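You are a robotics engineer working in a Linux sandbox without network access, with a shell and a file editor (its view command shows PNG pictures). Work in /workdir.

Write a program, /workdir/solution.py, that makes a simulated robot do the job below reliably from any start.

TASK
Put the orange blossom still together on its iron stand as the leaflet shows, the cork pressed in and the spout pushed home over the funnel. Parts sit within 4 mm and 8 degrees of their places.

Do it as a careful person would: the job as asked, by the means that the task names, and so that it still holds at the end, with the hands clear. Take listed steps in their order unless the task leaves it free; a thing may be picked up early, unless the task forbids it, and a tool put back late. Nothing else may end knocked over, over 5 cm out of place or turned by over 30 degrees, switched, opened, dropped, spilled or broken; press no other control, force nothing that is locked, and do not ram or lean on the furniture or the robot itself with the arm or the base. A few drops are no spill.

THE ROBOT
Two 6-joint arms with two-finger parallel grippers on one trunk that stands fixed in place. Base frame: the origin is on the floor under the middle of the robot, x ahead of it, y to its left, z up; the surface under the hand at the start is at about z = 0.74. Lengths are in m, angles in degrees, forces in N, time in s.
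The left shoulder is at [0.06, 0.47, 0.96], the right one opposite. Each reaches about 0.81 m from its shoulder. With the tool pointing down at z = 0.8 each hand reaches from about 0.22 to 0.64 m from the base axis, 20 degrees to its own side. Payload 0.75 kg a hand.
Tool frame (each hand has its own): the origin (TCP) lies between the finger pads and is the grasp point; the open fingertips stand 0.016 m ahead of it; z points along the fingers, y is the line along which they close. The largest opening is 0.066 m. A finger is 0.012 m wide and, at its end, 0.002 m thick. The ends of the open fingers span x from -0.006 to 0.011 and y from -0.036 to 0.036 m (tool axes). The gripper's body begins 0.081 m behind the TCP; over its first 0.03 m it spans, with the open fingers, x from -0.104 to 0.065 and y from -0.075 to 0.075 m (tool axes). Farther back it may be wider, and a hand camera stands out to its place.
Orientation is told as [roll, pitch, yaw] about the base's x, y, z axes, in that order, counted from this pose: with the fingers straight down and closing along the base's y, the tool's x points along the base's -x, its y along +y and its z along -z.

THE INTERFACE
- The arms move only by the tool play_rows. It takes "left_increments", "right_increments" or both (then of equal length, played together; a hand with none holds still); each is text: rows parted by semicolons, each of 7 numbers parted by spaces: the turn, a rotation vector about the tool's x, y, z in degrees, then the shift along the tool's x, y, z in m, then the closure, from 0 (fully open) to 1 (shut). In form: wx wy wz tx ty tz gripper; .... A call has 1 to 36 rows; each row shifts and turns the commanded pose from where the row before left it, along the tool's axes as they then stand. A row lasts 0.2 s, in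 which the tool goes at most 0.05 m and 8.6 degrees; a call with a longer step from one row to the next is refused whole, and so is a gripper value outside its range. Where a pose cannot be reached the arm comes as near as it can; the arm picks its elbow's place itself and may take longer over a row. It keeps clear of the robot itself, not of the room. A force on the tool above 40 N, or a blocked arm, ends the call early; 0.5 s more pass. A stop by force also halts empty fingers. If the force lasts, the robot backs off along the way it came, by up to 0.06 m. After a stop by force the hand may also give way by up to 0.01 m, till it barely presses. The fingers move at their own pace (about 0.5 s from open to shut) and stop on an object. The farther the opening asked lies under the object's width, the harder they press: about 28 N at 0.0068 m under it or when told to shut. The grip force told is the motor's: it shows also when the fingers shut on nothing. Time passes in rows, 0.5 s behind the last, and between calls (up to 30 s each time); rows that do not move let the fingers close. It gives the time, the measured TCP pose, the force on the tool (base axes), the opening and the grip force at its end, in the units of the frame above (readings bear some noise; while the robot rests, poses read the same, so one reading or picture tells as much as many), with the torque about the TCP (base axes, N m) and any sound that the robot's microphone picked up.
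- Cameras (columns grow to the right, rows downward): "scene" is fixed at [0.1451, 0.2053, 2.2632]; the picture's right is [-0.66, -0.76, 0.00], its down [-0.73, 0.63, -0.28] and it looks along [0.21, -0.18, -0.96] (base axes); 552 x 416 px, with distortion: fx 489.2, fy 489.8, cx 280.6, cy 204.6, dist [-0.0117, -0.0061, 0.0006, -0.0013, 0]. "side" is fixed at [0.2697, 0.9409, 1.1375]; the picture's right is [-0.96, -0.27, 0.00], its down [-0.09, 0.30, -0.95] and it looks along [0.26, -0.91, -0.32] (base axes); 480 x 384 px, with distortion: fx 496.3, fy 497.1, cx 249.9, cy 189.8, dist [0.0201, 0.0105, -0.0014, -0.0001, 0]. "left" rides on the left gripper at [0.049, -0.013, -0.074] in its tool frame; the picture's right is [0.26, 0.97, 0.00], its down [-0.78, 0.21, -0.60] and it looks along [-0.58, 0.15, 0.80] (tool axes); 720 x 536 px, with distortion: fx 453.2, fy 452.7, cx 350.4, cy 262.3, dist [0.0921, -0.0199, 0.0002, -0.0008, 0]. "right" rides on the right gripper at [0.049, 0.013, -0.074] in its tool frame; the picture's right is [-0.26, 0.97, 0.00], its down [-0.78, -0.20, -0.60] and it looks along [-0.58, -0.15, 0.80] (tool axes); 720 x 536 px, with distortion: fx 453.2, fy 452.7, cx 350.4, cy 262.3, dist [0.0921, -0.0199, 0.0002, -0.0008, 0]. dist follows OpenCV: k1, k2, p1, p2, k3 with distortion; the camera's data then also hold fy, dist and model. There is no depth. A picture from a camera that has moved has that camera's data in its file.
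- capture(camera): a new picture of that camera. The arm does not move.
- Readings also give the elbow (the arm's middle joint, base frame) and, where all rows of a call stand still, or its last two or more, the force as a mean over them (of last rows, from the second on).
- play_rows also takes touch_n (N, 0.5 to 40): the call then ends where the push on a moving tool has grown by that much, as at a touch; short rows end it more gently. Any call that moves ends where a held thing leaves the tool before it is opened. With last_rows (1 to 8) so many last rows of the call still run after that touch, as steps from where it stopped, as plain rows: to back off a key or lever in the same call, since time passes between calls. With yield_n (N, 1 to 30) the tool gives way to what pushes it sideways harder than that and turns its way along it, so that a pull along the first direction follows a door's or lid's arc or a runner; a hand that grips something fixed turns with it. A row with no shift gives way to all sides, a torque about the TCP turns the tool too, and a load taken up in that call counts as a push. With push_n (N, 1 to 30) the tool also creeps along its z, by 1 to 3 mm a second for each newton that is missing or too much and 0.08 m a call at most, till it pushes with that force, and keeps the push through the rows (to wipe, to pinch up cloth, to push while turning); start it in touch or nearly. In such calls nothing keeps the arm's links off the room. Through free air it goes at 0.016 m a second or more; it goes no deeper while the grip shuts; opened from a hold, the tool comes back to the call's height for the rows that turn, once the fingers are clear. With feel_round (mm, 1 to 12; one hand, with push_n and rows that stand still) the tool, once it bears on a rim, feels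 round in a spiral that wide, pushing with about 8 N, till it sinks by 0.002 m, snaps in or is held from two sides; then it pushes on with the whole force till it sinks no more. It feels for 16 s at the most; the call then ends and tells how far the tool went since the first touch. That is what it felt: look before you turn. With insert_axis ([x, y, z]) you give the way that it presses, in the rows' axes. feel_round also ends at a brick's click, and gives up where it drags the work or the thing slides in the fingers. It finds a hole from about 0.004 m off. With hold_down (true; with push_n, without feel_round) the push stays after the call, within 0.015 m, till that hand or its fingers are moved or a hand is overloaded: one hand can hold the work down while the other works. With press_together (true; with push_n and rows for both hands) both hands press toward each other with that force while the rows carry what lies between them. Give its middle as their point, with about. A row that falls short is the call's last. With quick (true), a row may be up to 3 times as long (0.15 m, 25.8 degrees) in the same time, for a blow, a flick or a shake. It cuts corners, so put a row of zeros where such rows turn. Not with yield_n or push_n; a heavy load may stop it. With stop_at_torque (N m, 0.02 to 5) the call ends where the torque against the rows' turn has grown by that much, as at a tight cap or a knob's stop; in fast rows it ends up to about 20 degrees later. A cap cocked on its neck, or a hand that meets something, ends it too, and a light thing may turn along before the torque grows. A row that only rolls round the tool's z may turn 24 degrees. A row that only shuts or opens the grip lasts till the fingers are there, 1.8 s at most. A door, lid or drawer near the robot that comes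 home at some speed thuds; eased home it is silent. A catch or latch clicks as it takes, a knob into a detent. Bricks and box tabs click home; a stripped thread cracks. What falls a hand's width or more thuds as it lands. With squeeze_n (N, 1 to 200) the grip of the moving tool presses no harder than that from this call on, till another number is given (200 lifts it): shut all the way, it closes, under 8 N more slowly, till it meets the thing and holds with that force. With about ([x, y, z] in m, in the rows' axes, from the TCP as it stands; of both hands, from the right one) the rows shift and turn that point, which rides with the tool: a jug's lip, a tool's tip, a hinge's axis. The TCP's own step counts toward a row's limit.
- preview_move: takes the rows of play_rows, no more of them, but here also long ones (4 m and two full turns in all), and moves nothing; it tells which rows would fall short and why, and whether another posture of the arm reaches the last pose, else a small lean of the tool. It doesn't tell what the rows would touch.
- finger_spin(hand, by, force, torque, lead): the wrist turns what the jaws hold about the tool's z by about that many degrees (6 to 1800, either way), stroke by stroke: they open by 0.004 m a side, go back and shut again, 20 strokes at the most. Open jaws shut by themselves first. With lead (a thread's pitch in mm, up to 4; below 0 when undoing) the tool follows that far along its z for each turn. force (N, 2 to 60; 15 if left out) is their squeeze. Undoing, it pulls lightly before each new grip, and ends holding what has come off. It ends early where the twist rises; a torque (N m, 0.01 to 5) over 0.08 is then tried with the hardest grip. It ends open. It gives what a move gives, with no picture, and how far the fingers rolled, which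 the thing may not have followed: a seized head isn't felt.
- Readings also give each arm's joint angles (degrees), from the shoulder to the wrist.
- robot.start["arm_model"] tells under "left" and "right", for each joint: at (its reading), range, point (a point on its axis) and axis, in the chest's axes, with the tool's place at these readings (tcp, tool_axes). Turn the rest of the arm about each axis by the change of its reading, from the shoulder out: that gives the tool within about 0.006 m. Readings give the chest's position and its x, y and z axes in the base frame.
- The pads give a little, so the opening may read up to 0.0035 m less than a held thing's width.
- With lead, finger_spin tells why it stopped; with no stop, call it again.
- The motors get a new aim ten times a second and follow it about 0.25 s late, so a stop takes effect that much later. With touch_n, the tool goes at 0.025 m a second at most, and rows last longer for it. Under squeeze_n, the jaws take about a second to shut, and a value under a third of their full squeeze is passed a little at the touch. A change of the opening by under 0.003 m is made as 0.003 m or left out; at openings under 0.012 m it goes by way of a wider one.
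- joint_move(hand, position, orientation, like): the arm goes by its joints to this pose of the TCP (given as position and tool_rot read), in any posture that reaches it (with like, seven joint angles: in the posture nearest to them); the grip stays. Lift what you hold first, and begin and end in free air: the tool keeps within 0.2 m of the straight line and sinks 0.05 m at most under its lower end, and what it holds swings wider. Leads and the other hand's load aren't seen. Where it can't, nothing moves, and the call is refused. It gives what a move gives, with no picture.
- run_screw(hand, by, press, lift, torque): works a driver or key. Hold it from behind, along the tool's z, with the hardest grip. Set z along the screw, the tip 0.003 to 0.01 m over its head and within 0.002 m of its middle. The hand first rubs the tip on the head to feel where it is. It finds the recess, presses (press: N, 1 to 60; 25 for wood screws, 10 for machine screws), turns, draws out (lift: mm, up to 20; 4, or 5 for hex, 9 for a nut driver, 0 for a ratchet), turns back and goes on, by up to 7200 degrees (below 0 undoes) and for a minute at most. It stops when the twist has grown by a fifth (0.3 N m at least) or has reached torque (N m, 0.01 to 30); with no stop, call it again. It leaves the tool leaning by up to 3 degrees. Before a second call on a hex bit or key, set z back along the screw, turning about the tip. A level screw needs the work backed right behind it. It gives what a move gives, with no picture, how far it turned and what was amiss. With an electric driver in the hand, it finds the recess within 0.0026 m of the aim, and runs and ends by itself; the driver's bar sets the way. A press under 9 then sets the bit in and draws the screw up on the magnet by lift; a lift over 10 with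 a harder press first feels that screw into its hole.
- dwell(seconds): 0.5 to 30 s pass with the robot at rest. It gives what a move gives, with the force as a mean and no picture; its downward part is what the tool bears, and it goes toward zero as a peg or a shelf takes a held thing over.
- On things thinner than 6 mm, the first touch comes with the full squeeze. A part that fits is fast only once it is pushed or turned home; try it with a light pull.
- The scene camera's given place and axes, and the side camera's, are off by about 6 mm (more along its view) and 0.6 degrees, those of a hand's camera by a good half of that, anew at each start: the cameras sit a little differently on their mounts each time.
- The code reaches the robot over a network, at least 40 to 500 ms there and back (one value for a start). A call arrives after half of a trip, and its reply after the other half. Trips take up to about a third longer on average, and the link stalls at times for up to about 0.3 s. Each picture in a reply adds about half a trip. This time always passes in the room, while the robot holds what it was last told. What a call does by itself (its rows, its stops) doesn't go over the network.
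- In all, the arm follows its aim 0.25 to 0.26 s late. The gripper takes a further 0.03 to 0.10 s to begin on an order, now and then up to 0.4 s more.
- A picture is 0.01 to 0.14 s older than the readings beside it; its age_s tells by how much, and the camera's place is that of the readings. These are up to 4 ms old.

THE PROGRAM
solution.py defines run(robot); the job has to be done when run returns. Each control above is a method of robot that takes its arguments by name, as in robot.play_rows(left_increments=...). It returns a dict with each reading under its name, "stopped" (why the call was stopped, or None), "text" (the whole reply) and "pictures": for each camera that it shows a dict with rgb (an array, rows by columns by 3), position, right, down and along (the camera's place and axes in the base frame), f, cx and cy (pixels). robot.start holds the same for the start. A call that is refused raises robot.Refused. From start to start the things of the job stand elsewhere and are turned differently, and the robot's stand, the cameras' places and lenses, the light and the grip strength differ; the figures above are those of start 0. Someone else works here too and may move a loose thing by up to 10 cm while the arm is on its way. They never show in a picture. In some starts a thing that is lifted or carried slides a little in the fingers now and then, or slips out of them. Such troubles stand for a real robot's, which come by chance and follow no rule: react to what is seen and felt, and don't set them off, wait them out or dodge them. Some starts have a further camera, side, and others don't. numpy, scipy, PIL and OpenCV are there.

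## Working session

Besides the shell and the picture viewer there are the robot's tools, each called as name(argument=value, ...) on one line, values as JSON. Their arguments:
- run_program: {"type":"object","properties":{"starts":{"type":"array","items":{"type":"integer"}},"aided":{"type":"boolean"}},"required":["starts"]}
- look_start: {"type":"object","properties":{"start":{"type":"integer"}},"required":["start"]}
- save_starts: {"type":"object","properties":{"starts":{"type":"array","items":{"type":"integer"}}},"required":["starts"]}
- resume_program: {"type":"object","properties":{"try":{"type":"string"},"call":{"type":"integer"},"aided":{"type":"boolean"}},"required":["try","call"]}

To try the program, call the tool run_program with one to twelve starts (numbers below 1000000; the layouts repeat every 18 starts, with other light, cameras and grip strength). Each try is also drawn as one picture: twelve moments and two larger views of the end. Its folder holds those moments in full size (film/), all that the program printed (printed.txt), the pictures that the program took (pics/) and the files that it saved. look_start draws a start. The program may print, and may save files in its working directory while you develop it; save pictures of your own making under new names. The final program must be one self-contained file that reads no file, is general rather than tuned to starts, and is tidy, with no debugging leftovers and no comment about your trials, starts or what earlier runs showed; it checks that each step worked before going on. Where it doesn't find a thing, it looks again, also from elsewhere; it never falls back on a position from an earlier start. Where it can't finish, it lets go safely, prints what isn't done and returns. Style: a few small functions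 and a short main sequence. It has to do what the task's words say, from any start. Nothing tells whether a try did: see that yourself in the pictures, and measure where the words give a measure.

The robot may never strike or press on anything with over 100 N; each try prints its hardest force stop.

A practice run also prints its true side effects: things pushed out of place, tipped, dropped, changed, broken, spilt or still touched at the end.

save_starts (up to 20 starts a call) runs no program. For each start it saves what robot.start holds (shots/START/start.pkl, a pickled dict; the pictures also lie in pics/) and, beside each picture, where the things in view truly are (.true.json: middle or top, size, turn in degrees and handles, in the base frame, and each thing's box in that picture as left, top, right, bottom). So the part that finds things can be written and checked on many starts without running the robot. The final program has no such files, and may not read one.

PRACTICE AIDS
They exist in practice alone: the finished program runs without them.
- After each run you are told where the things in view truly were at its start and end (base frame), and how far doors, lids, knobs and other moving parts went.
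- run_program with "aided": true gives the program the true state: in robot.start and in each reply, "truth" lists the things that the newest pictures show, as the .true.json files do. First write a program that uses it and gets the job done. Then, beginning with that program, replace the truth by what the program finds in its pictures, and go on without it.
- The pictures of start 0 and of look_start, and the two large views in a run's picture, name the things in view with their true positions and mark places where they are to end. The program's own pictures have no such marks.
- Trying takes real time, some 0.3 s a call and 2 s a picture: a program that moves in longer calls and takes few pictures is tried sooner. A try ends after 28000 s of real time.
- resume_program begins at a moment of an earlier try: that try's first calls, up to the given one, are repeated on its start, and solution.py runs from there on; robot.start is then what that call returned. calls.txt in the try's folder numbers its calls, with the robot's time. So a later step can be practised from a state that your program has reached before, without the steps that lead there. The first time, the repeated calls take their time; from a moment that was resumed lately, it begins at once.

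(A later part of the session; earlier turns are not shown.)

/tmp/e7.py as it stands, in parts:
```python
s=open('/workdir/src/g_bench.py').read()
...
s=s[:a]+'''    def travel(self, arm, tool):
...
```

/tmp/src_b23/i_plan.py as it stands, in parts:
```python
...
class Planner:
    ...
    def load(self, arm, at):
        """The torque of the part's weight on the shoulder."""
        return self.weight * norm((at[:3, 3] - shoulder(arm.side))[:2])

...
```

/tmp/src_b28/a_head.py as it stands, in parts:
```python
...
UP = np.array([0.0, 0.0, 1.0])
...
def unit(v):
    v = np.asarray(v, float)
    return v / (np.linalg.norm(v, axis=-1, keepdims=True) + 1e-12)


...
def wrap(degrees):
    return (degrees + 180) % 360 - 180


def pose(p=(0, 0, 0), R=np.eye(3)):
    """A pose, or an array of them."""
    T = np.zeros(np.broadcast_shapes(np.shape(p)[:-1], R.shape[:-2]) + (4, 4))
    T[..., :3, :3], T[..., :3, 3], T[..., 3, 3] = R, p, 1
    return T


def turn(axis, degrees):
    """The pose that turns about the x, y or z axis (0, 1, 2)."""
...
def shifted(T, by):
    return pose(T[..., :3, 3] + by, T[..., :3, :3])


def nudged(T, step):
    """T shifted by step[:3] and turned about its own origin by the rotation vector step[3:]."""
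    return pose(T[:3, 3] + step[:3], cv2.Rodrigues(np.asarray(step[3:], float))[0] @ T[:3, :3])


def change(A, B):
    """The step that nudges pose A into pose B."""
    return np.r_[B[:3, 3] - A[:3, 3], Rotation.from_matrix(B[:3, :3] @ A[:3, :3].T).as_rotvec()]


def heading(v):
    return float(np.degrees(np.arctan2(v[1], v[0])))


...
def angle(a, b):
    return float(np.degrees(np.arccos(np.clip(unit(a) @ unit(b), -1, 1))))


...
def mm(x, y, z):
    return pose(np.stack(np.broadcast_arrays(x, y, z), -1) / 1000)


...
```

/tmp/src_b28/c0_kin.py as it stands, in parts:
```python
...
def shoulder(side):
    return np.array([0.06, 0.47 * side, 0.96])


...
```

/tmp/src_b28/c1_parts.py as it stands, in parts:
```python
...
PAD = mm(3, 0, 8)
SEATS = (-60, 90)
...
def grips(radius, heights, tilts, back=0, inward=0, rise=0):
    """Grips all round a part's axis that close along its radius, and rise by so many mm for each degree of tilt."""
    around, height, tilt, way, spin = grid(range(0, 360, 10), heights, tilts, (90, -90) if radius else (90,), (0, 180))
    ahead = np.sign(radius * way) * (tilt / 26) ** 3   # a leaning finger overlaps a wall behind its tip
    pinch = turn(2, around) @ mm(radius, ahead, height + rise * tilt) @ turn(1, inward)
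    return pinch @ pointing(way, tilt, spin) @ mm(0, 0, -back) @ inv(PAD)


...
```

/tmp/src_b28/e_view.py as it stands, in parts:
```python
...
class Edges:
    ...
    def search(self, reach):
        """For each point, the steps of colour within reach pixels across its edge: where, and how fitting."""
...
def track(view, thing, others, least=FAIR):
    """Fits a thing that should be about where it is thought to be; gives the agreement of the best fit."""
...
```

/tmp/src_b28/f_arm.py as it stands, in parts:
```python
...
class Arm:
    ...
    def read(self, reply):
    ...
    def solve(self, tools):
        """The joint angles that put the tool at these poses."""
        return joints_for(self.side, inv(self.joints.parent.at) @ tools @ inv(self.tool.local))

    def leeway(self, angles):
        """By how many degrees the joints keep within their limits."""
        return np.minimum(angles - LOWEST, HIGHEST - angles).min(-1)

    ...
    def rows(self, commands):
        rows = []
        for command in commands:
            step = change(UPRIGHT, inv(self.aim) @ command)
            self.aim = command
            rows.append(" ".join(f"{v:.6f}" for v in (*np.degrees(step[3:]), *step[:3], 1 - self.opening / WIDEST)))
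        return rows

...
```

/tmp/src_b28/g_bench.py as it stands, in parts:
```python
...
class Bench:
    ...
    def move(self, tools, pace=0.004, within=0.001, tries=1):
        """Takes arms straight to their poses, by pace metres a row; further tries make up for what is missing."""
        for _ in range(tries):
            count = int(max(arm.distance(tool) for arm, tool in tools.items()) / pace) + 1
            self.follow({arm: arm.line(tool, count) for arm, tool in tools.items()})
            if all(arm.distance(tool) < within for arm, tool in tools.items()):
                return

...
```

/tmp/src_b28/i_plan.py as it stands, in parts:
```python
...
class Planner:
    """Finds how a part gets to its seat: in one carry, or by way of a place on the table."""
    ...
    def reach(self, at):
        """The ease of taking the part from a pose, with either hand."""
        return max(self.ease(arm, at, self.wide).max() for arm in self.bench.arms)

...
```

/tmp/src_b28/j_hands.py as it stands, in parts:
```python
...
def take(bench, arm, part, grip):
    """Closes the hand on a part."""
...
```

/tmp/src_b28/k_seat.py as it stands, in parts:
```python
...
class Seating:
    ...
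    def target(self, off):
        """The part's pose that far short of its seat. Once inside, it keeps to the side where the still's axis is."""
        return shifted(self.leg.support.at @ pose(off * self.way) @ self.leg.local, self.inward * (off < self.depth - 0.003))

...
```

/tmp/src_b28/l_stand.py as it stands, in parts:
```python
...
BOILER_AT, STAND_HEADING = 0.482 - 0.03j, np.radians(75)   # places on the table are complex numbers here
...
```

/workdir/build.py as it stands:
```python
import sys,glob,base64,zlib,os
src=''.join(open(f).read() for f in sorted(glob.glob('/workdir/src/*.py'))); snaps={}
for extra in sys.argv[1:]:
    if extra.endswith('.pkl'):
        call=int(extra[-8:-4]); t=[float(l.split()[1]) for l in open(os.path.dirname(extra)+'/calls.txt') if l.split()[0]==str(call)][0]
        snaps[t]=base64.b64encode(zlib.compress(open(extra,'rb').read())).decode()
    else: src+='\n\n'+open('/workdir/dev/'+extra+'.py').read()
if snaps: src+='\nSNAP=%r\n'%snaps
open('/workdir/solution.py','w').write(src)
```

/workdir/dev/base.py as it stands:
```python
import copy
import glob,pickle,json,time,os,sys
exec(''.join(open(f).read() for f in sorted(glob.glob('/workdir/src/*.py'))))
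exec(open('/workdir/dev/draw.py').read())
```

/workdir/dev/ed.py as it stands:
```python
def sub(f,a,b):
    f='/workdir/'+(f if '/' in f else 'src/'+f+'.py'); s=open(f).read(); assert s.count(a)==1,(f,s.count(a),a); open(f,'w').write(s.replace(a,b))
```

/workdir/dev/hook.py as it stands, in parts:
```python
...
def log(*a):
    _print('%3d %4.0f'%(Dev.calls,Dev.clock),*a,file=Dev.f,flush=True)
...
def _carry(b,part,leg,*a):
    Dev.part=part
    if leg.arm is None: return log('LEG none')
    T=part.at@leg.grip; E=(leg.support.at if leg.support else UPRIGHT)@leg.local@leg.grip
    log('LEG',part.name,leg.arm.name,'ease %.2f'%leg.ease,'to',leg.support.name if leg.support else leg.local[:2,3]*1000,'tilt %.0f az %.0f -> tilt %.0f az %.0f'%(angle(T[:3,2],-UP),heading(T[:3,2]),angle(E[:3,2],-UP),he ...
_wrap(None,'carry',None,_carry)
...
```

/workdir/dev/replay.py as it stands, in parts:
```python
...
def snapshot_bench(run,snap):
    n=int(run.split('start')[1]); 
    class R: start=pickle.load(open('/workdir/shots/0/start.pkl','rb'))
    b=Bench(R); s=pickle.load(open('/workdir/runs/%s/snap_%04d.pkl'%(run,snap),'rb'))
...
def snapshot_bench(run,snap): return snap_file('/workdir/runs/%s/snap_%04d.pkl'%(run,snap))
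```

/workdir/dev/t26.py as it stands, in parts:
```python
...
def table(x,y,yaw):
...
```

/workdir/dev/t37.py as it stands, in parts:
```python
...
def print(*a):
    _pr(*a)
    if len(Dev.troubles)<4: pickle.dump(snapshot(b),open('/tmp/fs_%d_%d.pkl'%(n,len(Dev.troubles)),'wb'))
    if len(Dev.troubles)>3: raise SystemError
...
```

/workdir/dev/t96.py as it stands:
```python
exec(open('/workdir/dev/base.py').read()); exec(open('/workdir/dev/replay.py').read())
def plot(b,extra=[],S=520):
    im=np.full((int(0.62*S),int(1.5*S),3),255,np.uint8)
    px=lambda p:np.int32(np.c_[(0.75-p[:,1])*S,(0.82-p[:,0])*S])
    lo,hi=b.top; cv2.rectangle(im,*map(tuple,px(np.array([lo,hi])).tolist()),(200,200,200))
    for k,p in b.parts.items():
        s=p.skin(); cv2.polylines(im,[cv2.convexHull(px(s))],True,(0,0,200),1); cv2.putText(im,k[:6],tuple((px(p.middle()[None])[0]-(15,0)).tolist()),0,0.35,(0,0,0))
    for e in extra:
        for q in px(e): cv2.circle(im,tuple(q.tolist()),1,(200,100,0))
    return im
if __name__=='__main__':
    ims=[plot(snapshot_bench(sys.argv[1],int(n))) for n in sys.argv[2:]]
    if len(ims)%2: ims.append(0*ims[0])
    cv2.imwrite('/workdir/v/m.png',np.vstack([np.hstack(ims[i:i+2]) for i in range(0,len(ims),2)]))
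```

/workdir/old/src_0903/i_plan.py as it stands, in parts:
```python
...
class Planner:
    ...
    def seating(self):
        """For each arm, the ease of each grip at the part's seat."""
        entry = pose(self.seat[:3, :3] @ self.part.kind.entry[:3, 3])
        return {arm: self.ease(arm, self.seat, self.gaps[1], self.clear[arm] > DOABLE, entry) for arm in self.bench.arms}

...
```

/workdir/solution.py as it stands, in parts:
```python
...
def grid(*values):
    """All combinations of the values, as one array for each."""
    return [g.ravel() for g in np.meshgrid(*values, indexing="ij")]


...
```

View /workdir/v/m1.png

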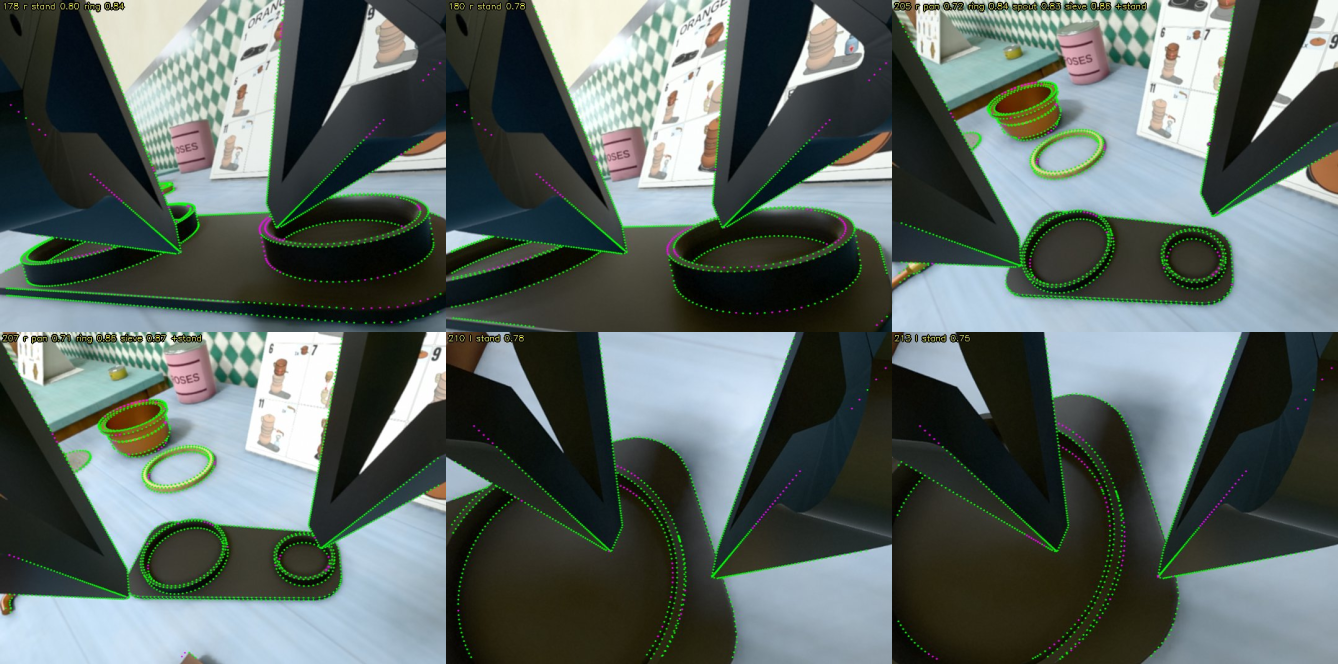

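View /workdir/v/m.png

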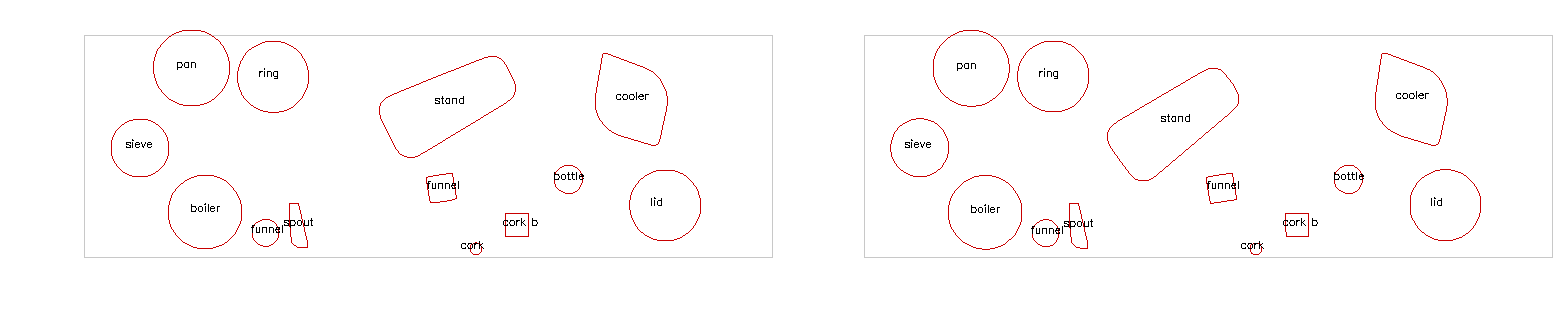

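```bash
cd /workdir && cat > dev/t101.py <<'EOF'
import glob,re,sys
import numpy as np
np.set_printoptions(precision=0,suppress=True,linewidth=220)
for f in sorted(glob.glob('/workdir/runs/'+sys.argv[1]+'/log.txt')):
    on=0; rows=[]
    for l in open(f):
        if 'LEG pull' in l: on=1; rows=[]; what=l.split()[4]; n=l.split()[0]
        elif on==1 and ' grip ' in l: on=2
        elif on==2 and ' go ' in l:
            m=re.search(r'miss \[(.*?)\].*F \[(.*?)\]',l); rows.append(np.r_[np.array(m[1].split(),float),np.array(m[2].split(),float)])
        elif on and ('let_go' in l or 'Trying' in l):
            on=0
            if rows:
                r=np.array(rows)
                if abs(r[:,5]).max()>float(sys.argv[2]): print(f.split('/')[-2][-2:],n,what,'dz',r[:,2],'Fz',r[:,5],'Fxy',np.hypot(r[:,3],r[:,4]))
EOF
python3 dev/t101.py '02[58]_*' 9; python3 dev/t101.py '02[58]_*' 0 | wc -l
```

```text
50 149 stand dz [0. 0. 1. 1. 1. 1. 1. 1. 1. 1. 1.] Fz [-5. -2.  4. 11.  7.  6.  5.  8.  9. 14. 16.] Fxy [15. 10. 13. 21. 15. 13. 13. 14. 15. 20. 15.]
50 218 stand dz [5. 5. 5. 5. 5. 6. 6. 5. 5. 6. 5.] Fz [-2. -0.  4.  5.  6.  6.  8. 12. 13. 14. 25.] Fxy [14. 14. 11. 15. 16. 15. 18. 17. 21. 22. 18.]
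52 142 stand dz [-0. -2. -1. -2. -2. -2. -1. -1. -1. -1. -0.] Fz [10.  8.  7.  6.  5. -3.  1. -1. -3. -2. -5.] Fxy [20. 19. 20. 19. 18. 13. 15. 14. 14. 15.  3.]
53 64 stand dz [1. 2. 2. 2. 2. 2. 2. 2. 2. 2. 3.] Fz [-4. -5. -4. -5. -3. -5. -4. -5. -2.  1. 14.] Fxy [12. 14. 13. 15. 15. 14. 11. 11. 15.  7.  4.]
53 134 stand dz [2. 2. 1. 1. 1. 1. 2. 2. 2. 2. 2.] Fz [ 7.  7.  5.  4.  4.  1.  2.  0.  9. 10. 13.] Fxy [18. 14.  6.  4.  4.  2.  3.  4. 16. 16. 18.]
54 212 stand dz [2. 3. 4. 4. 3. 4. 4. 3. 3. 3. 3.] Fz [-3. -1.  7. 10. 13. 12.  7.  9. 11. 15. 16.] Fxy [14.  8. 10. 12. 12. 12. 17. 18. 18. 15. 20.]
55 121 stand dz [4. 4. 4. 4. 4. 5. 5. 5. 6. 6. 6.] Fz [-3. -1. -2.  1.  2.  2.  2.  7.  6.  7. 17.] Fxy [13. 13. 15. 13. 15. 17. 17. 17. 19. 19. 14.]
59 120 stand dz [-0. -1. -0. -0. -1. -0. -1. -1. -1. -1. -1.] Fz [12.  9.  7.  7.  2.  4.  3. -3.  1.  1. -7.] Fxy [18. 18. 13. 13.  9. 12. 12.  5. 12. 13.  5.]
61 42 stand dz [ 0.  0.  0.  0.  0.  0.  0.  0. -0.  0.  0.] Fz [ 3.  3.  7.  8.  7.  8.  9. 15.  8.  8.  3.] Fxy [ 9.  9.  9. 16. 14. 15. 17. 24. 14. 11.  7.]
62 64 stand dz [3. 4. 4. 4. 4. 4. 4. 4. 5. 4. 4.] Fz [-3. -4. -4. -1.  0.  5.  3.  3.  5.  4. 14.] Fxy [10. 16. 16. 16. 17. 15. 17. 16. 18. 19. 15.]
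62 88 stand dz [ 0.  0.  0.  0.  0. -0. -0.  0. -0. -0. -0.] Fz [ 3.  7. 10.  7.  6. 10.  5.  2.  6. 11.  4.] Fxy [10.  4.  9. 11. 18. 11. 14. 13. 19.  9.  9.]
63 151 stand dz [ 0. -0.  0.  0.  0.  0.  0.  1.  1.  1.  0.] Fz [ 5.  6. -7. -4. -2. -2. -7. -2. -5.  2. 10.] Fxy [20. 13.  4.  7.  8. 10. 12.  8.  2. 11. 17.]
64 65 stand dz [ 1.  1.  1.  1.  2.  2.  1.  0. -1. -1. -1.] Fz [12. 11. 11. 12. 11.  7. 14. 15. 11. 14. 19.] Fxy [19. 21. 19. 19. 18. 14. 20. 22. 15. 22. 30.]
65 40 stand dz [-1. -1. -1. -0. -0. -0. -0.  0. -0. -0.  2.] Fz [-5. -5. -5. -8. -6. -6. -9. -7. -8. -9. -5.] Fxy [15. 15. 14. 13. 15. 14. 12. 14. 12. 13.  5.]
65 63 stand dz [1. 0. 0. 0. 0. 0. 0. 0. 0. 0. 0.] Fz [ 7.  5.  6.  0. -2. 12.  6.  5.  0.  5.  5.] Fxy [18. 15. 13. 12.  9. 24. 17. 16.  9. 12. 10.]
66 132 stand dz [ 0. -1. -1. -1. -2. -1. -1. -1. -1. -0. -0.] Fz [ 6. 10. 11.  4.  5.  4.  3.  1.  1.  1. -2.] Fxy [17. 17. 21. 15. 17. 18. 17. 16. 16. 17. 15.]
66 181 stand dz [-0. -0. -0. -0. -0. -0. -0. -0. -0. -1. -1.] Fz [3. 5. 7. 5. 2. 2. 1. 4. 7. 9. 7.] Fxy [10. 15. 20. 15. 10.  9.  9. 13. 17. 18.  3.]
67 78 stand dz [ 1.  1.  1.  1.  1.  1.  1. -0. -1. -1. -1.] Fz [ 3. -1.  7.  8. 12.  5. 11. 10. 11.  6.  1.] Fxy [10. 13. 16. 14. 16.  8. 10. 13. 16. 10.  5.]
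68 175 stand dz [1. 4. 4. 4. 4. 4. 4. 3. 2.] Fz [ 0.  4.  9.  9. 14. 18. 13. 17. 17.] Fxy [ 7. 13. 13. 12. 16. 21. 19. 24. 26.]
68 280 stand dz [-0. -0. -0. -0. -0. -0.  0.  0.  0.  0.  1.] Fz [10. 10.  9.  6.  6.  4.  3.  3.  4.  4.  4.] Fxy [18. 18. 17. 16. 15. 14. 13. 12. 13. 15. 16.]
71 110 stand dz [-0. -1. -1. -1. -1. -1. -1. -0. -1. -1. -1.] Fz [ 9.  8.  8.  7.  2.  1.  5.  3.  5.  2. -2.] Fxy [18. 17. 19. 18. 15. 13. 17. 15. 18. 14.  5.]
71 161 stand dz [2. 4. 6. 7. 6. 7. 7. 7. 7. 7. 8.] Fz [-4. -2.  1.  3.  4.  6.  8.  9. 12. 16. 25.] Fxy [13. 14. 16. 13. 16. 16. 14. 19. 18. 21. 20.]
80
```

View /workdir/runs/028_start64/film.png

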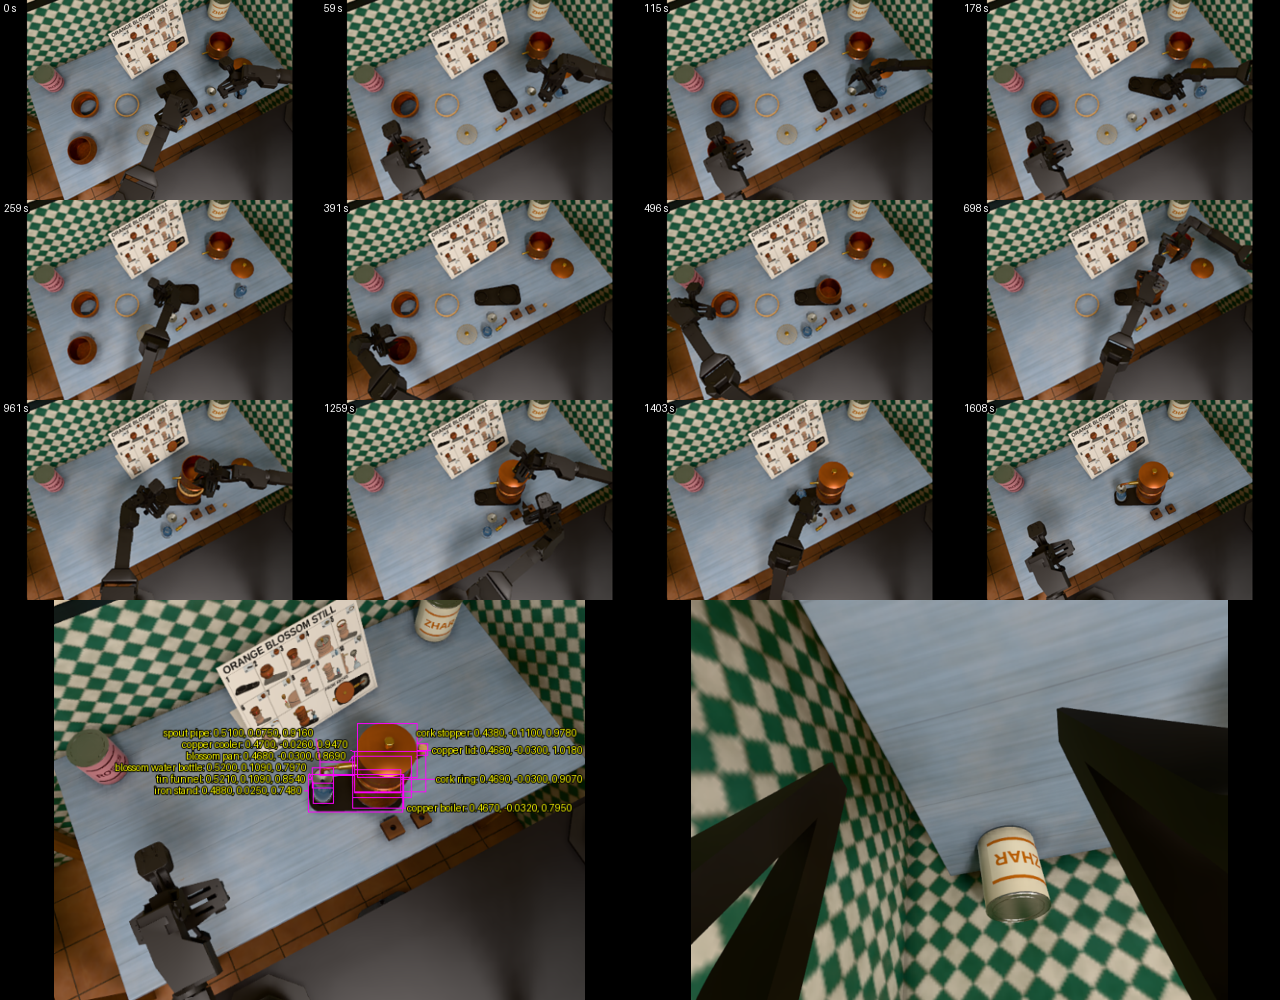

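```bash
cd /workdir && ls runs/028_start64 | grep -v "^snap\|^o0\|^r0"; ls runs/028_start64/film | head -20; cat runs/028_start64/printed.txt | head; cat src/b_shape.py; sed -n 60,135p src/h_find.py
```

```text
calls.txt
film
film.png
log.txt
pics
printed.txt
solution.py
tape.pkl
00_0s.png
01_59s.png
02_115s.png
03_178s.png
04_259s.png
05_391s.png
06_496s.png
07_698s.png
08_961s.png
09_1259s.png
10_1403s.png
11_1608s.png
621 calls 0 troubles

# ---------------------------------------------------------------- shapes

BACKGROUND, COPPER, BRASS, CORK, WOOD, IRON, TIN, GLASS, HAND, UNKNOWN = range(10)
# How each material differs from the table in redness, warmth and darkness: just across its outline, and all over.
LOOKS = np.array([[0, 0, 0], [.28, .46, 0], [.14, .44, 0], [.15, .31, 0], [.21, .28, .15],
                  [.04, .08, .6], [.05, .1, 0], [-.03, -.05, .03], [.03, .06, .65], [0, 0, 0]])
FILLS = np.array([[0, 0, .03], [.34, .66, .45], [.2, .57, .3], [.16, .35, .1], [.23, .34, .4],
                  [.12, .29, .8], [.06, .12, .08], [-.08, -.09, .2]])
Lathe = namedtuple("Lathe", "profile stuff at")
Prism = namedtuple("Prism", "bottom top stuff")


def lathe(profile, stuff, at=(0, 0, 0), axis=(0, 0, 1)):
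    """A turned piece; its profile (radius, height in mm) runs outward, up and back in."""
    return Lathe(np.array(profile, float) / 1000, stuff, frame(axis, p=np.array(at) / 1000))


def band(radius, height, thick):
    ring = [(radius - 1, height - thick / 2), (radius + .3, height - thick / 2), (radius + .3, height + thick / 2),
            (radius - 1, height + thick / 2)]
    return lathe(ring, BRASS)


def pipe(points, radius, stuff):
    """A bent tube through the points (mm)."""
    points = np.array(points, float)
    return [lathe([(radius, -.3), (radius, norm(b - a) + .3)], stuff, a, b - a) for a, b in zip(points, points[1:])]


def prism(outline, low, high, stuff):
    """A convex slab over an anticlockwise outline (mm)."""
    bottom, top = (np.c_[outline, np.full(len(outline), z)] / 1000 for z in (low, high))
    return Prism(bottom, top, stuff)


def rounded(corners, radius):
    """The outline that runs round anticlockwise corners at a distance."""
    corners = np.array(corners, float)
    outward = [heading(b - a) - 90 for a, b in zip(np.roll(corners, 1, 0), corners)]
    return np.array([c + radius * level(t)[:2] for c, a, b in zip(corners, outward, np.roll(outward, -1))
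                     for t in np.linspace(a, a + (b - a) % 360, 5)])


def thinned(points, apart):
    return points[np.unique(np.round(points / apart), axis=0, return_index=True)[1]]


def filled(outline, steps):
    """An outline and ever smaller copies of it, which cover what lies inside."""
    middle = outline.mean(0)
    return np.vstack([middle + share * (outline - middle) for share in np.arange(1, steps + 1) / steps])


def skin(piece):
    """Points all over a turned piece."""
    line = np.vstack([np.linspace(a, b, 2 + int(norm(b - a) / 0.005)) for a, b in zip(piece.profile, piece.profile[1:])])
    phi, i = grid(np.linspace(0, 2 * np.pi, 120), range(len(line)))
    return apply(piece.at, np.c_[line[i, 0] * np.cos(phi), line[i, 0] * np.sin(phi), line[i, 1]])


class Shape:
    """Turned pieces and convex slabs, which can be hit by rays and tell where their edges show."""

    def __init__(self, *pieces):
        self.lathes = [p for p in pieces if isinstance(p, Lathe)]
        self.prisms = [p for p in pieces if isinstance(p, Prism)]
        self.planes = []
        ridges = [np.vstack(list(self._ridges(p))) for p in self.prisms]
        self.seams = np.vstack([s for p in self.lathes for s in self._circles(p)] + ridges)
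        faces = [filled(s[s[:, 2] > s[:, 2].max() - 1e-4, :3], 6) for s in ridges]
        self.skin = thinned(np.vstack([self.seams[:, :3], *map(skin, self.lathes), *faces]), 0.003)
        self.middle = (self.seams[:, :3].min(0) + self.seams[:, :3].max(0)) / 2
        self.radius = np.linalg.norm(self.seams[:, :3] - self.middle, axis=1).max() + 0.001

    @staticmethod
    def _seam(points, tangents, before, after, convex):
        """Rows of: point, tangent, the normals on both sides, convex or not, number along the seam."""
        n = len(points)
        return np.c_[points, *(np.broadcast_to(v, (n, 3)) for v in (tangents, before, after)),
                     np.full(n, convex), np.arange(n)]

    def _circles(self, piece):
        steps = unit(np.diff(piece.profile, axis=0))
        for i, (r, z) in enumerate(piece.profile):
            a, b = steps[max(i - 1, 0)], steps[min(i, len(steps) - 1)]
            if r > 1e-4:
                phi = np.linspace(0, 2 * np.pi, int(2000 * np.pi * r), endpoint=False)
                out = np.c_[np.cos(phi), np.sin(phi), 0 * phi] @ piece.at[:3, :3].T
                axis = piece.at[:3, 2]
                yield self._seam(piece.at[:3, 3] + r * out + z * axis, np.cross(axis, out), a[1] * out - a[0] * axis,
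                                 b[1] * out - b[0] * axis, a[0] * b[1] >= a[1] * b[0])

    def _ridges(self, piece):
        bottom, top = piece.bottom, piece.top
        following = np.roll(np.arange(len(top)), -1)
        sides = unit(np.cross(bottom[following] - bottom, top - bottom))
        up = unit(np.cross(top[1] - top[0], top[2] - top[1]))
        normals = np.vstack([sides, up, -up])
        self.planes.append((normals, (normals * np.vstack([bottom, top[0], bottom[0]])).sum(1)))
        for i, j in enumerate(following):
            for a, b, m, n in ((bottom[i], bottom[j], sides[i], -up), (top[i], top[j], sides[i], up),
                               (bottom[j], top[j], sides[i], sides[j])):
                count = max(1, int(1000 * norm(b - a)))
                yield self._seam(a + np.outer((np.arange(count) + .5) / count, b - a), unit(b - a), m, n, True)

    def edges(self, eye, stride):
        """Outlines and creases as seen from eye, stride mm apart: points, tangents and outward directions."""
        s = self.seams[(self.seams[:, 13] + stride // 2) % stride == 0]
        front = [((eye - s[:, :3]) * s[:, k:k + 3]).sum(1) > 0 for k in (6, 9)]
        crease = (s[:, 6:9] * s[:, 9:12]).sum(1) < 0.6
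        s = s[(front[0] != front[1]) & (s[:, 12] > 0) | front[0] & front[1] & crease]
        found = [np.c_[s[:, :6], unit(s[:, 6:9] + s[:, 9:12])]]
        for piece in self.lathes:
            x, y, z = apply(inv(piece.at), eye)
            for a, b in zip(piece.profile, piece.profile[1:]):
                dr, dz = unit(b - a)
                cosine = (dz * a[0] + dr * (z - a[1])) / (dz * np.hypot(x, y) + 1e-12)
                count = round(1000 * norm(b - a) / stride)
                if dz > 0.02 and abs(cosine) < 1 and count:
                    line = a + np.outer((np.arange(count) + .5) / count, b - a)
                    for phi in np.arctan2(y, x) + np.arccos(cosine) * np.array([1, -1]):
                        plane = np.array([piece.at[:3, :2] @ [np.cos(phi), np.sin(phi)], piece.at[:3, 2]])
                        ways = np.r_[[dr, dz] @ plane, [dz, -dr] @ plane]
                        found.append(np.c_[piece.at[:3, 3] + line @ plane, np.tile(ways, (count, 1))])
        return np.vstack(found)

    def cast(self, eye, rays):
        """How far each unit ray from eye runs till it hits, and the material there."""
        far, stuff = np.full(len(rays), np.inf), np.zeros(len(rays), int)
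        offset = self.middle - eye
        near = np.flatnonzero(offset @ offset - np.maximum(rays @ offset, 0) ** 2 < self.radius ** 2)
        if len(near):
            hits = [(self._hit_lathe(p, eye, rays[near]), p.stuff) for p in self.lathes]
            hits += [(self._hit_prism(*planes, eye, rays[near]), p.stuff) for p, planes in zip(self.prisms, self.planes)]
            depths = np.array([h[0] for h in hits])
            far[near] = depths.min(0)
            stuff[near] = np.array([h[1] for h in hits])[depths.argmin(0)]
        return far, stuff

    @staticmethod
    def _hit_lathe(piece, eye, rays):
        o, d = apply(inv(piece.at), eye), (rays @ piece.at[:3, :3]).T[:, :, None]
        (r0, z0), (r1, z1) = piece.profile[:-1].T, piece.profile[1:].T
        z1 = np.where(abs(z1 - z0) < 1e-6, z0 + 1e-6, z1)
        slope = (r1 - r0) / (z1 - z0)
        r, dr = r0 + slope * (o[2] - z0), slope * d[2]
        a, b, c = d[0] ** 2 + d[1] ** 2 - dr ** 2, o[0] * d[0] + o[1] * d[1] - r * dr, o[0] ** 2 + o[1] ** 2 - r ** 2
        with np.errstate(all="ignore"):
            t = (-b + np.sqrt(b * b - a * c) * np.array([-1, 1])[:, None, None]) / a
            share = (o[2] + t * d[2] - z0) / (z1 - z0)
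            return np.where((t > 0.005) & (share >= 0) & (share <= 1), t, np.inf).min((0, 2))

    @staticmethod
    def _hit_prism(normals, offsets, eye, rays):
        rate = rays @ normals.T + 1e-12
        t = (offsets - normals @ eye) / rate
        enter, leave = np.where(rate < 0, t, 0).max(1), np.where(rate > 0, t, np.inf).min(1)
        return np.where(enter < leave, enter, np.inf)

        steps = 1 if part.name not in OBLONG and abs(rest[2, 2]) > 0.99 else 24
        pixel, found = self.view.project(place), []
        reach = (0.3 * part.shape.radius + 0.006) * self.view.K[0, 0] / norm(place - self.view.eye)
        for lying in turn(2, np.arange(steps) * 360 / steps) @ rest:
            self.lay(part, lying, pixel)
            edges = Edges(self.view, part, self.scenery, 4 + 60 * part.shape.radius)
            if edges.share > 0.25:
                found += [(score, lying, pixel + shift) for score, shift in edges.shifts(reach, 1 if steps > 1 else 2)]
        return sorted((guess for guess in found if guess[0] > 0.3), key=lambda guess: -guess[0])[:3]

    def swivel(self, part):
        """Turns a round part about its axis to where its fittings show."""
        def support(local):
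            part.local = local
            edges = Edges(self.view, part, self.scenery, 3)
            return edges.weights @ (edges.pulls(*edges.search(4), 1.8)[1] - 0.5)
        part.local = max(part.local @ turn(2, np.arange(0, 360, 5)), key=support)
        part.loosen(spread(0, (0, 0, 5)))
        return refine(self.view, part, self.scenery, 4.5)

    def covering(self, part):
        """How much of the part shows, how well that has its colour, and how well its surroundings have the table's."""
        corners = self.view.project(part.skin())
        low, high = corners.min(0), corners.max(0)
        step = max((high - low).max() / 40, 1)
        pixels = np.stack(np.meshgrid(*(np.arange(a - 6 * step, b + 6 * step, step) for a, b in zip(low, high))), -1)
        far, stuff = (x.reshape(pixels.shape[:2]) for x in self.view.cast([part], pixels.reshape(-1, 2)))
        hidden = self.view.cast(self.scenery, pixels.reshape(-1, 2))[0].reshape(far.shape)
        shown = self.view.inside(pixels) & (np.isinf(hidden) | (far < hidden))
        within = np.isfinite(far)
        around = cv2.dilate(np.uint8(within), None, iterations=5) > cv2.dilate(np.uint8(within), None)
        eye, rays = self.view.eye, self.view.rays(pixels.reshape(-1, 2))
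        around &= (eye[0] + rays[:, 0] * (TABLE - eye[2]) / rays[:, 2] > self.top[0, 0] - 0.025).reshape(far.shape)
        alike = self.likeness(sample(self.view.tones(1), pixels), stuff)
        return (shown[within].mean(), *((alike * (zone & shown)).sum() / ((zone & shown).sum() + 1) for zone in (within, around)))

    def fit(self, part, lying, pixel):
        """Fits the part from this start; gives how sure it is that the part lies there."""
        self.lay(part, lying, pixel)
        score = refine(self.view, part, self.scenery, 7)
        if score < FAIR:
            return 0
        shown, coloured, bare = self.covering(part)
        enough = 0.55 if part.shape.radius > LARGE else 0.85
        return score * min(1, shown / enough) ** 2 * min(1, coloured / 0.45) * min(1, bare / 0.6)

    def trials(self, part):
        """Ways in which the part may lie in the view: how sure each is, the part, its lying and its pixel."""
        doubt, found = part.doubt, []
        before = doubt.save()
        for rare, rest in enumerate(part.kind.rests):
            for place in self.clues(part.shape, rest):
                for _, lying, pixel in self.guesses(part, rest, place):
                    score = self.fit(part, lying, pixel) - 0.08 * rare
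                    lying = turn(2, np.degrees(change(lying, part.at)[5])) @ lying
                    found.append((score, part, lying, self.view.project(part.middle())))
                    doubt.restore(before)
                doubt.restore(before)
        return found

    def find(self, parts):
        """Places those of the parts that show, the surest and largest first."""
        trials = [trial for part in parts for trial in self.trials(part) if trial[0] > SURE]
        for _, part, lying, pixel in sorted(trials, key=lambda trial: -trial[0] - trial[1].shape.radius):
            if part.lost:
                before = part.doubt.save()
                part.lost = self.fit(part, lying, pixel) < SURE or any(overlap(part, other) for other in self.scenery)
                if part.lost:
                    part.doubt.restore(before)
                    continue
                if part.name == "cooler":
                    self.swivel(part)
                self.scenery.append(part)


def rank(part):
```

```bash
cd /workdir && cat > /tmp/e8.py <<'EOF'
import sys; sys.path.insert(0,'/workdir/dev')
from ed import sub
sub('j_hands','''    """Slides a part along a track on the table."""
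    take(bench, arm, part, grip)
    for at in (*track[1:], track[-1]):
        bench.move({arm: at @ grip}, 0.006)
''','''    """Slides a part along a track on the table, without bearing down on it."""
    take(bench, arm, part, grip)
    for tool in track[[*range(1, len(track)), -1]] @ grip:
        bench.move({arm: shifted(tool, np.clip((arm.tool.at - tool)[2, 3], 0, 0.007) * UP)}, 0.006)
''')
sub('l_stand','''        off = ways.place + SEATS[0] / 1000 * np.exp(1j * ways.yaw) - BOILER_AT
        return (off.real / 0.02) ** 2 + (off.imag / 0.028) ** 2 + (wrap(np.degrees(ways.yaw - STAND_HEADING)) / 16) ** 2
''','''        """The cost of leaving the stand so: off its best pose, or with the boiler's seat beyond an arm's easy reach."""
        boiler = ways.place + SEATS[0] / 1000 * np.exp(1j * ways.yaw)
        off, swung = boiler - BOILER_AT, wrap(np.degrees(ways.yaw - STAND_HEADING))
        beyond = [np.maximum(abs(boiler - complex(*shoulder(side)[:2])) - reach, 0) for side, reach in REACHES]
        return np.square([off.real / 0.02, off.imag / 0.028, swung / 16, beyond[0] / 0.008, beyond[1] / 0.008]).sum(0)
''')
sub('l_stand','''GYRATION = 0.075                                           # of the stand's friction on the table
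''','''REACHES = (1, 0.66), (-1, 0.638)                           # of the left arm with the sieve, the right with the cooler
GYRATION = 0.075                                           # of the stand's friction on the table
''')
sub('k_seat','''        self.bench.move({self.arm: self.target(off) @ self.arm.grip}, pace)
''','''        """Takes the part to its target, leaning it by a few degrees where the arm wouldn't reach otherwise."""
        arm, at = self.arm, self.target(off)
        axis = unit(np.cross(UP, shoulder(arm.side) - at[:3, 3]))
        tools = np.array([nudged(at, np.r_[0, 0, 0, np.radians(lean) * axis]) for lean in range(5)]) @ arm.grip
        self.bench.move({arm: tools[np.minimum(arm.leeway(arm.solve(tools)), -1).argmax()]}, pace)
''')
EOF
python3 /tmp/e8.py && python3 build.py; cat > dev/t102.py <<'EOF'
exec(open('/workdir/dev/t96.py').read().split("if __name__")[0])
np.set_printoptions(precision=1,suppress=True,linewidth=200)
b=snapshot_bench('028_start62',299); arm=b.arms[0]; p=arm.held; s=b.parts['pan']
at=s.at@mm(0,0,75)@p.kind.seat; at=pose(at[:3,3])@turn(2,heading(p.at[:3,0]))
axis = unit(np.cross(UP, shoulder(arm.side) - at[:3, 3]))
tools = np.array([nudged(at, np.r_[0, 0, 0, np.radians(lean) * axis]) for lean in range(5)]) @ arm.grip
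print(arm.solve(tools),arm.leeway(arm.solve(tools)))
EOF
cd dev; python3 t102.py
```

```text
[[ 46.6  49.6  37.4   5.9  62.4 168.6]
 [ 46.6  48.2  40.4   6.1  59.8 168.3]
 [ 46.6  46.9  43.2   6.3  57.3 168. ]
 [ 46.6  45.7  45.7   6.5  55.  167.6]
 [ 46.6  44.7  48.1   6.7  52.7 167.3]] [-0.6 -0.3  0.   0.4  0.7]
```

```bash
cd /workdir/dev && cat > t102.py <<'EOF'
exec(open('/workdir/dev/t96.py').read().split("if __name__")[0])
np.set_printoptions(precision=1,suppress=True,linewidth=200)
print([j['range'] for j in pickle.load(open('/workdir/shots/0/start.pkl','rb'))['arm_model']['left']['joints']] if 1 else '')
for n in (299,331,435):
    b=snapshot_bench('028_start62',n); arm=b.arms[0]; p=arm.held; s=b.parts['pan']
    c=change(PAD,arm.pad.local); print(n,'now',arm.joints.angles,'pad',c[:3]*1000,np.degrees(c[3:]), 'tilt',angle(p.at[:3,2],UP))
b=snapshot_bench('028_start62',221); p=b.parts['sieve']; P=Planner(b,p); arm=b.arms[0]
e=P.seating[arm]
for i in np.argsort(-e)[:8]:
    T=P.seat@P.grips[i]; print('%.2f'%e[i],'tilt %.0f az %.0f'%(angle(T[:3,2],-UP),heading(T[:3,2])),arm.solve(T),arm.solve(shifted(T,0.087*UP)))
EOF
python3 t102.py
```

```text
Traceback (most recent call last):
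  File "/workdir/dev/t102.py", line 3, in <module>
    print([j['range'] for j in pickle.load(open('/workdir/shots/0/start.pkl','rb'))['arm_model']['left']['joints']] if 1 else '')
                               ~~~~~~~~~~~~~~~~~~~~~~~~~~~~~~~~~~~~~~~~~~~~~~~~~~~~~~~~~~~~~~~~~~~~~~~~~^^^^^^^^^^
KeyError: 'joints'
```

```bash
cd /workdir/dev && sed -i "3s/.*/print(str(pickle.load(open('\/workdir\/shots\/0\/start.pkl','rb'))['arm_model']['left'])[:1200])/" t102.py && python3 t102.py
```

```text
{'at': [60.1, 14.19, 0.0, 70.15, -0.04, 96.42, 60.02], 'range': [[-175.0, 175.0], [-104.0, 70.0], [0.0, 0.0], [2.0, 178.0], [-175.0, 175.0], [-105.0, 126.0], [-175.0, 175.0]], 'point': [[0.06, 0.47, -0.048], [0.06, 0.47, 0.0], [0.06, 0.47, 0.0], [0.1255, 0.3562, 0.2762], [0.2247, 0.1836, 0.296], [0.2743, 0.0974, 0.3058], [0.2736, 0.0986, 0.2011]], 'axis': [[0.0, 0.0, -1.0], [0.8669, 0.4985, 0.0], [0.0, 0.0, 0.0], [0.8669, 0.4985, 0.0], [-0.4961, 0.8627, -0.0986], [0.8669, 0.4986, 0.0007], [0.006, -0.012, 0.9999]], 'slides': [False, False, False, False, False, False, False], 'tcp': [0.2731, 0.0998, 0.1061], 'tool_axes': [[-1.0, 0.0005, 0.0052], [0.0006, 0.9999, 0.012], [-0.0052, 0.012, -0.9999]]}
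299 now [ 46.8  49.9  36.5   5.8  62.2 168.7] pad [ 0.7  0.2 -0.6] [-2.1 -1.   3.4] tilt 0.7106613183197318
331 now [ 46.   56.3  19.3   6.2  75.1 168.8] pad [-1.5 -0.2  3. ] [ 0.5  4.3 -1. ] tilt 4.242002790418313
435 now [ 46.6  51.1  34.    6.2  64.8 167.7] pad [ 0.  -0.2 -0.8] [-3.2 -0.2  4.8] tilt 0.5616716980308644
0.18 tilt 30 az -59 [ 46.3  52.4  45.4   7.7  53.3 164.8] [ 46.3  52.9  27.7   6.6  70.3 167.2]
0.16 tilt 35 az -49 [48.3 49.1 53.   0.2 43.1 -0.2] [48.3 46.8 40.6  0.1 57.8 -0.2]
0.16 tilt 35 az -28 [ 52.3  51.5  48.3 -17.8  49.2  31.8] [ 52.3  50.4  33.8 -14.9  64.2  26.5]
0.15 tilt 35 az -59 [ 46.2  49.7  51.9  10.   44.7 -17.2] [ 46.2  47.6  39.1   8.1  59.4 -14.2]
0.15 tilt 35 az -38 [50.3 49.7 51.8 -9.7 44.7 16.7] [50.3 47.6 39.  -7.9 59.4 13.8]
0.15 tilt 35 az -69 [ 44.3  51.5  48.4  18.1  49.2 -32.2] [ 44.2  50.3  34.   15.1  64.2 -26.9]
0.15 tilt 30 az -38 [  50.    52.2   45.7   -7.    53.  -165.7] [  50.    52.6   28.3   -5.9   69.9 -167.9]
-0.08 tilt 35 az -79 [ 42.5  54.8  41.9  23.9  56.3 -44.5] [ 42.5  56.9  21.1  20.6  73.6 -36.7]
```

```bash
cd /workdir && cat > /tmp/e9.py <<'EOF'
import sys; sys.path.insert(0,'/workdir/dev')
from ed import sub
sub('k_seat','''        """Takes the part to its target, leaning it by a few degrees where the arm wouldn't reach otherwise."""
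        arm, at = self.arm, self.target(off)
        axis = unit(np.cross(UP, shoulder(arm.side) - at[:3, 3]))
        tools = np.array([nudged(at, np.r_[0, 0, 0, np.radians(lean) * axis]) for lean in range(5)]) @ arm.grip
''','''        """Takes the part to its target, spun or leant by a few degrees where the arm wouldn't reach otherwise."""
        arm, at = self.arm, self.target(off)
        axis = unit(np.cross(UP, shoulder(arm.side) - at[:3, 3]))
        turns = np.radians(np.c_[*grid(range(5), (0, 4, -4, 8, -8) if self.part.round else 0)]) @ (axis, UP)
        tools = np.array([nudged(at, (0, 0, 0, *by)) for by in turns]) @ arm.grip
''')
EOF
python3 /tmp/e9.py; python3 build.py; awk 'length>125{print FILENAME": "FNR": "length}' src/*.py | wc -l;  awk 'length>120' src/*.py | wc -l; wc -l solution.py; python3 -m pyflakes solution.py 2>&1 | head; cd dev;  export OMP_NUM_THREADS=1 OPENBLAS_NUM_THREADS=1; (timeout 570 python3 t37.py 6 11 > /tmp/o6.txt 2>&1 &  timeout 570 python3 t37.py 8 14 > /tmp/o5.txt 2>&1; wait); cat /tmp/o6.txt /tmp/o5.txt; grep -h "LEG pull\|LEG sieve\|LEG cooler\|LAYOUT" /tmp/fk6/log.txt /tmp/fk8/log.txt | cut -c1-120
```

```text
26
45
2286 solution.py
python3.13: No module named pyflakes
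6 calls 414 rows 3963 312s travel 38s []
11 calls 309 rows 3134 134s travel 71s []
8 calls 344 rows 3596 139s travel 34s []
14 calls 463 rows 4212 259s travel 64s []
  0    0 LAYOUT 6
  4    0 LEG sieve left ease 0.50 to [ 415.  275.] tilt 0 az 178 -> tilt 0 az 90
 32    0 LEG pull stand right [589. -25.] 40 [ 564.6   51.1] 18
 54    0 LEG pull stand left [ 564.6   51.1] 18 [ 517.8   75.9] 23
 74    0 LEG pull stand right [ 517.8   75.9] 23 [ 540.8   41.1] 63
 96    0 LEG pull stand left [ 540.8   41.2] 63 [ 518.6   46.1] 80
208    0 LEG sieve left ease 0.50 to pan tilt 30 az 90 -> tilt 30 az -60
256    0 LEG cooler right ease 0.47 to pan tilt 50 az 89 -> tilt 50 az 80
  0    0 LAYOUT 11
 16    0 LEG pull stand left [ 584.   21.] 123 [ 540.1   64. ] 118
 36    0 LEG pull stand left [ 540.1   64. ] 118 [ 495.4   40.7] 96
117    0 LEG sieve left ease 0.50 to pan tilt 30 az 16 -> tilt 30 az -44
165    0 LEG cooler right ease 0.46 to pan tilt 50 az 51 -> tilt 50 az 76
  0    0 LAYOUT 8
 33    0 LEG pull stand right [620. -60.] 101 [532.8 -13. ] 78
 55    0 LEG pull stand left [532.8 -13. ] 78 [ 516.5   45.4] 83
138    0 LEG sieve left ease 0.50 to pan tilt 30 az -79 -> tilt 30 az -57
184    0 LEG cooler right ease 0.42 to [ 611. -366.] tilt 40 az -20 -> tilt 40 az -70
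202    0 LEG cooler right ease 0.46 to pan tilt 50 az 40 -> tilt 50 az 3
  0    0 LAYOUT 14
  3    0 LEG cooler right ease 0.47 to [ 596. -480.] tilt 20 az 14 -> tilt 20 az 70
 49    0 LEG sieve left ease 1.00 to [ 551.  405.] tilt 0 az 178 -> tilt 0 az 90
110    0 LEG pull stand right [ 621. -122.] -64 [ 445.5  150.8] -65
132    0 LEG pull stand left [ 445.5  150.8] -65 [ 502.7  137.8] -23
152    0 LEG pull stand left [ 502.7  137.8] -23 [ 533.    67.3] 34
172    0 LEG pull stand left [ 533.    67.3] 34 [ 500.1   73.1] 68
192    0 LEG pull stand left [ 500.1   73.1] 68 [ 502.4   61.9] 77
274    0 LEG sieve left ease 0.82 to pan tilt 25 az 90 -> tilt 25 az -63
324    0 LEG cooler right ease 0.47 to pan tilt 50 az -30 -> tilt 50 az 77
```

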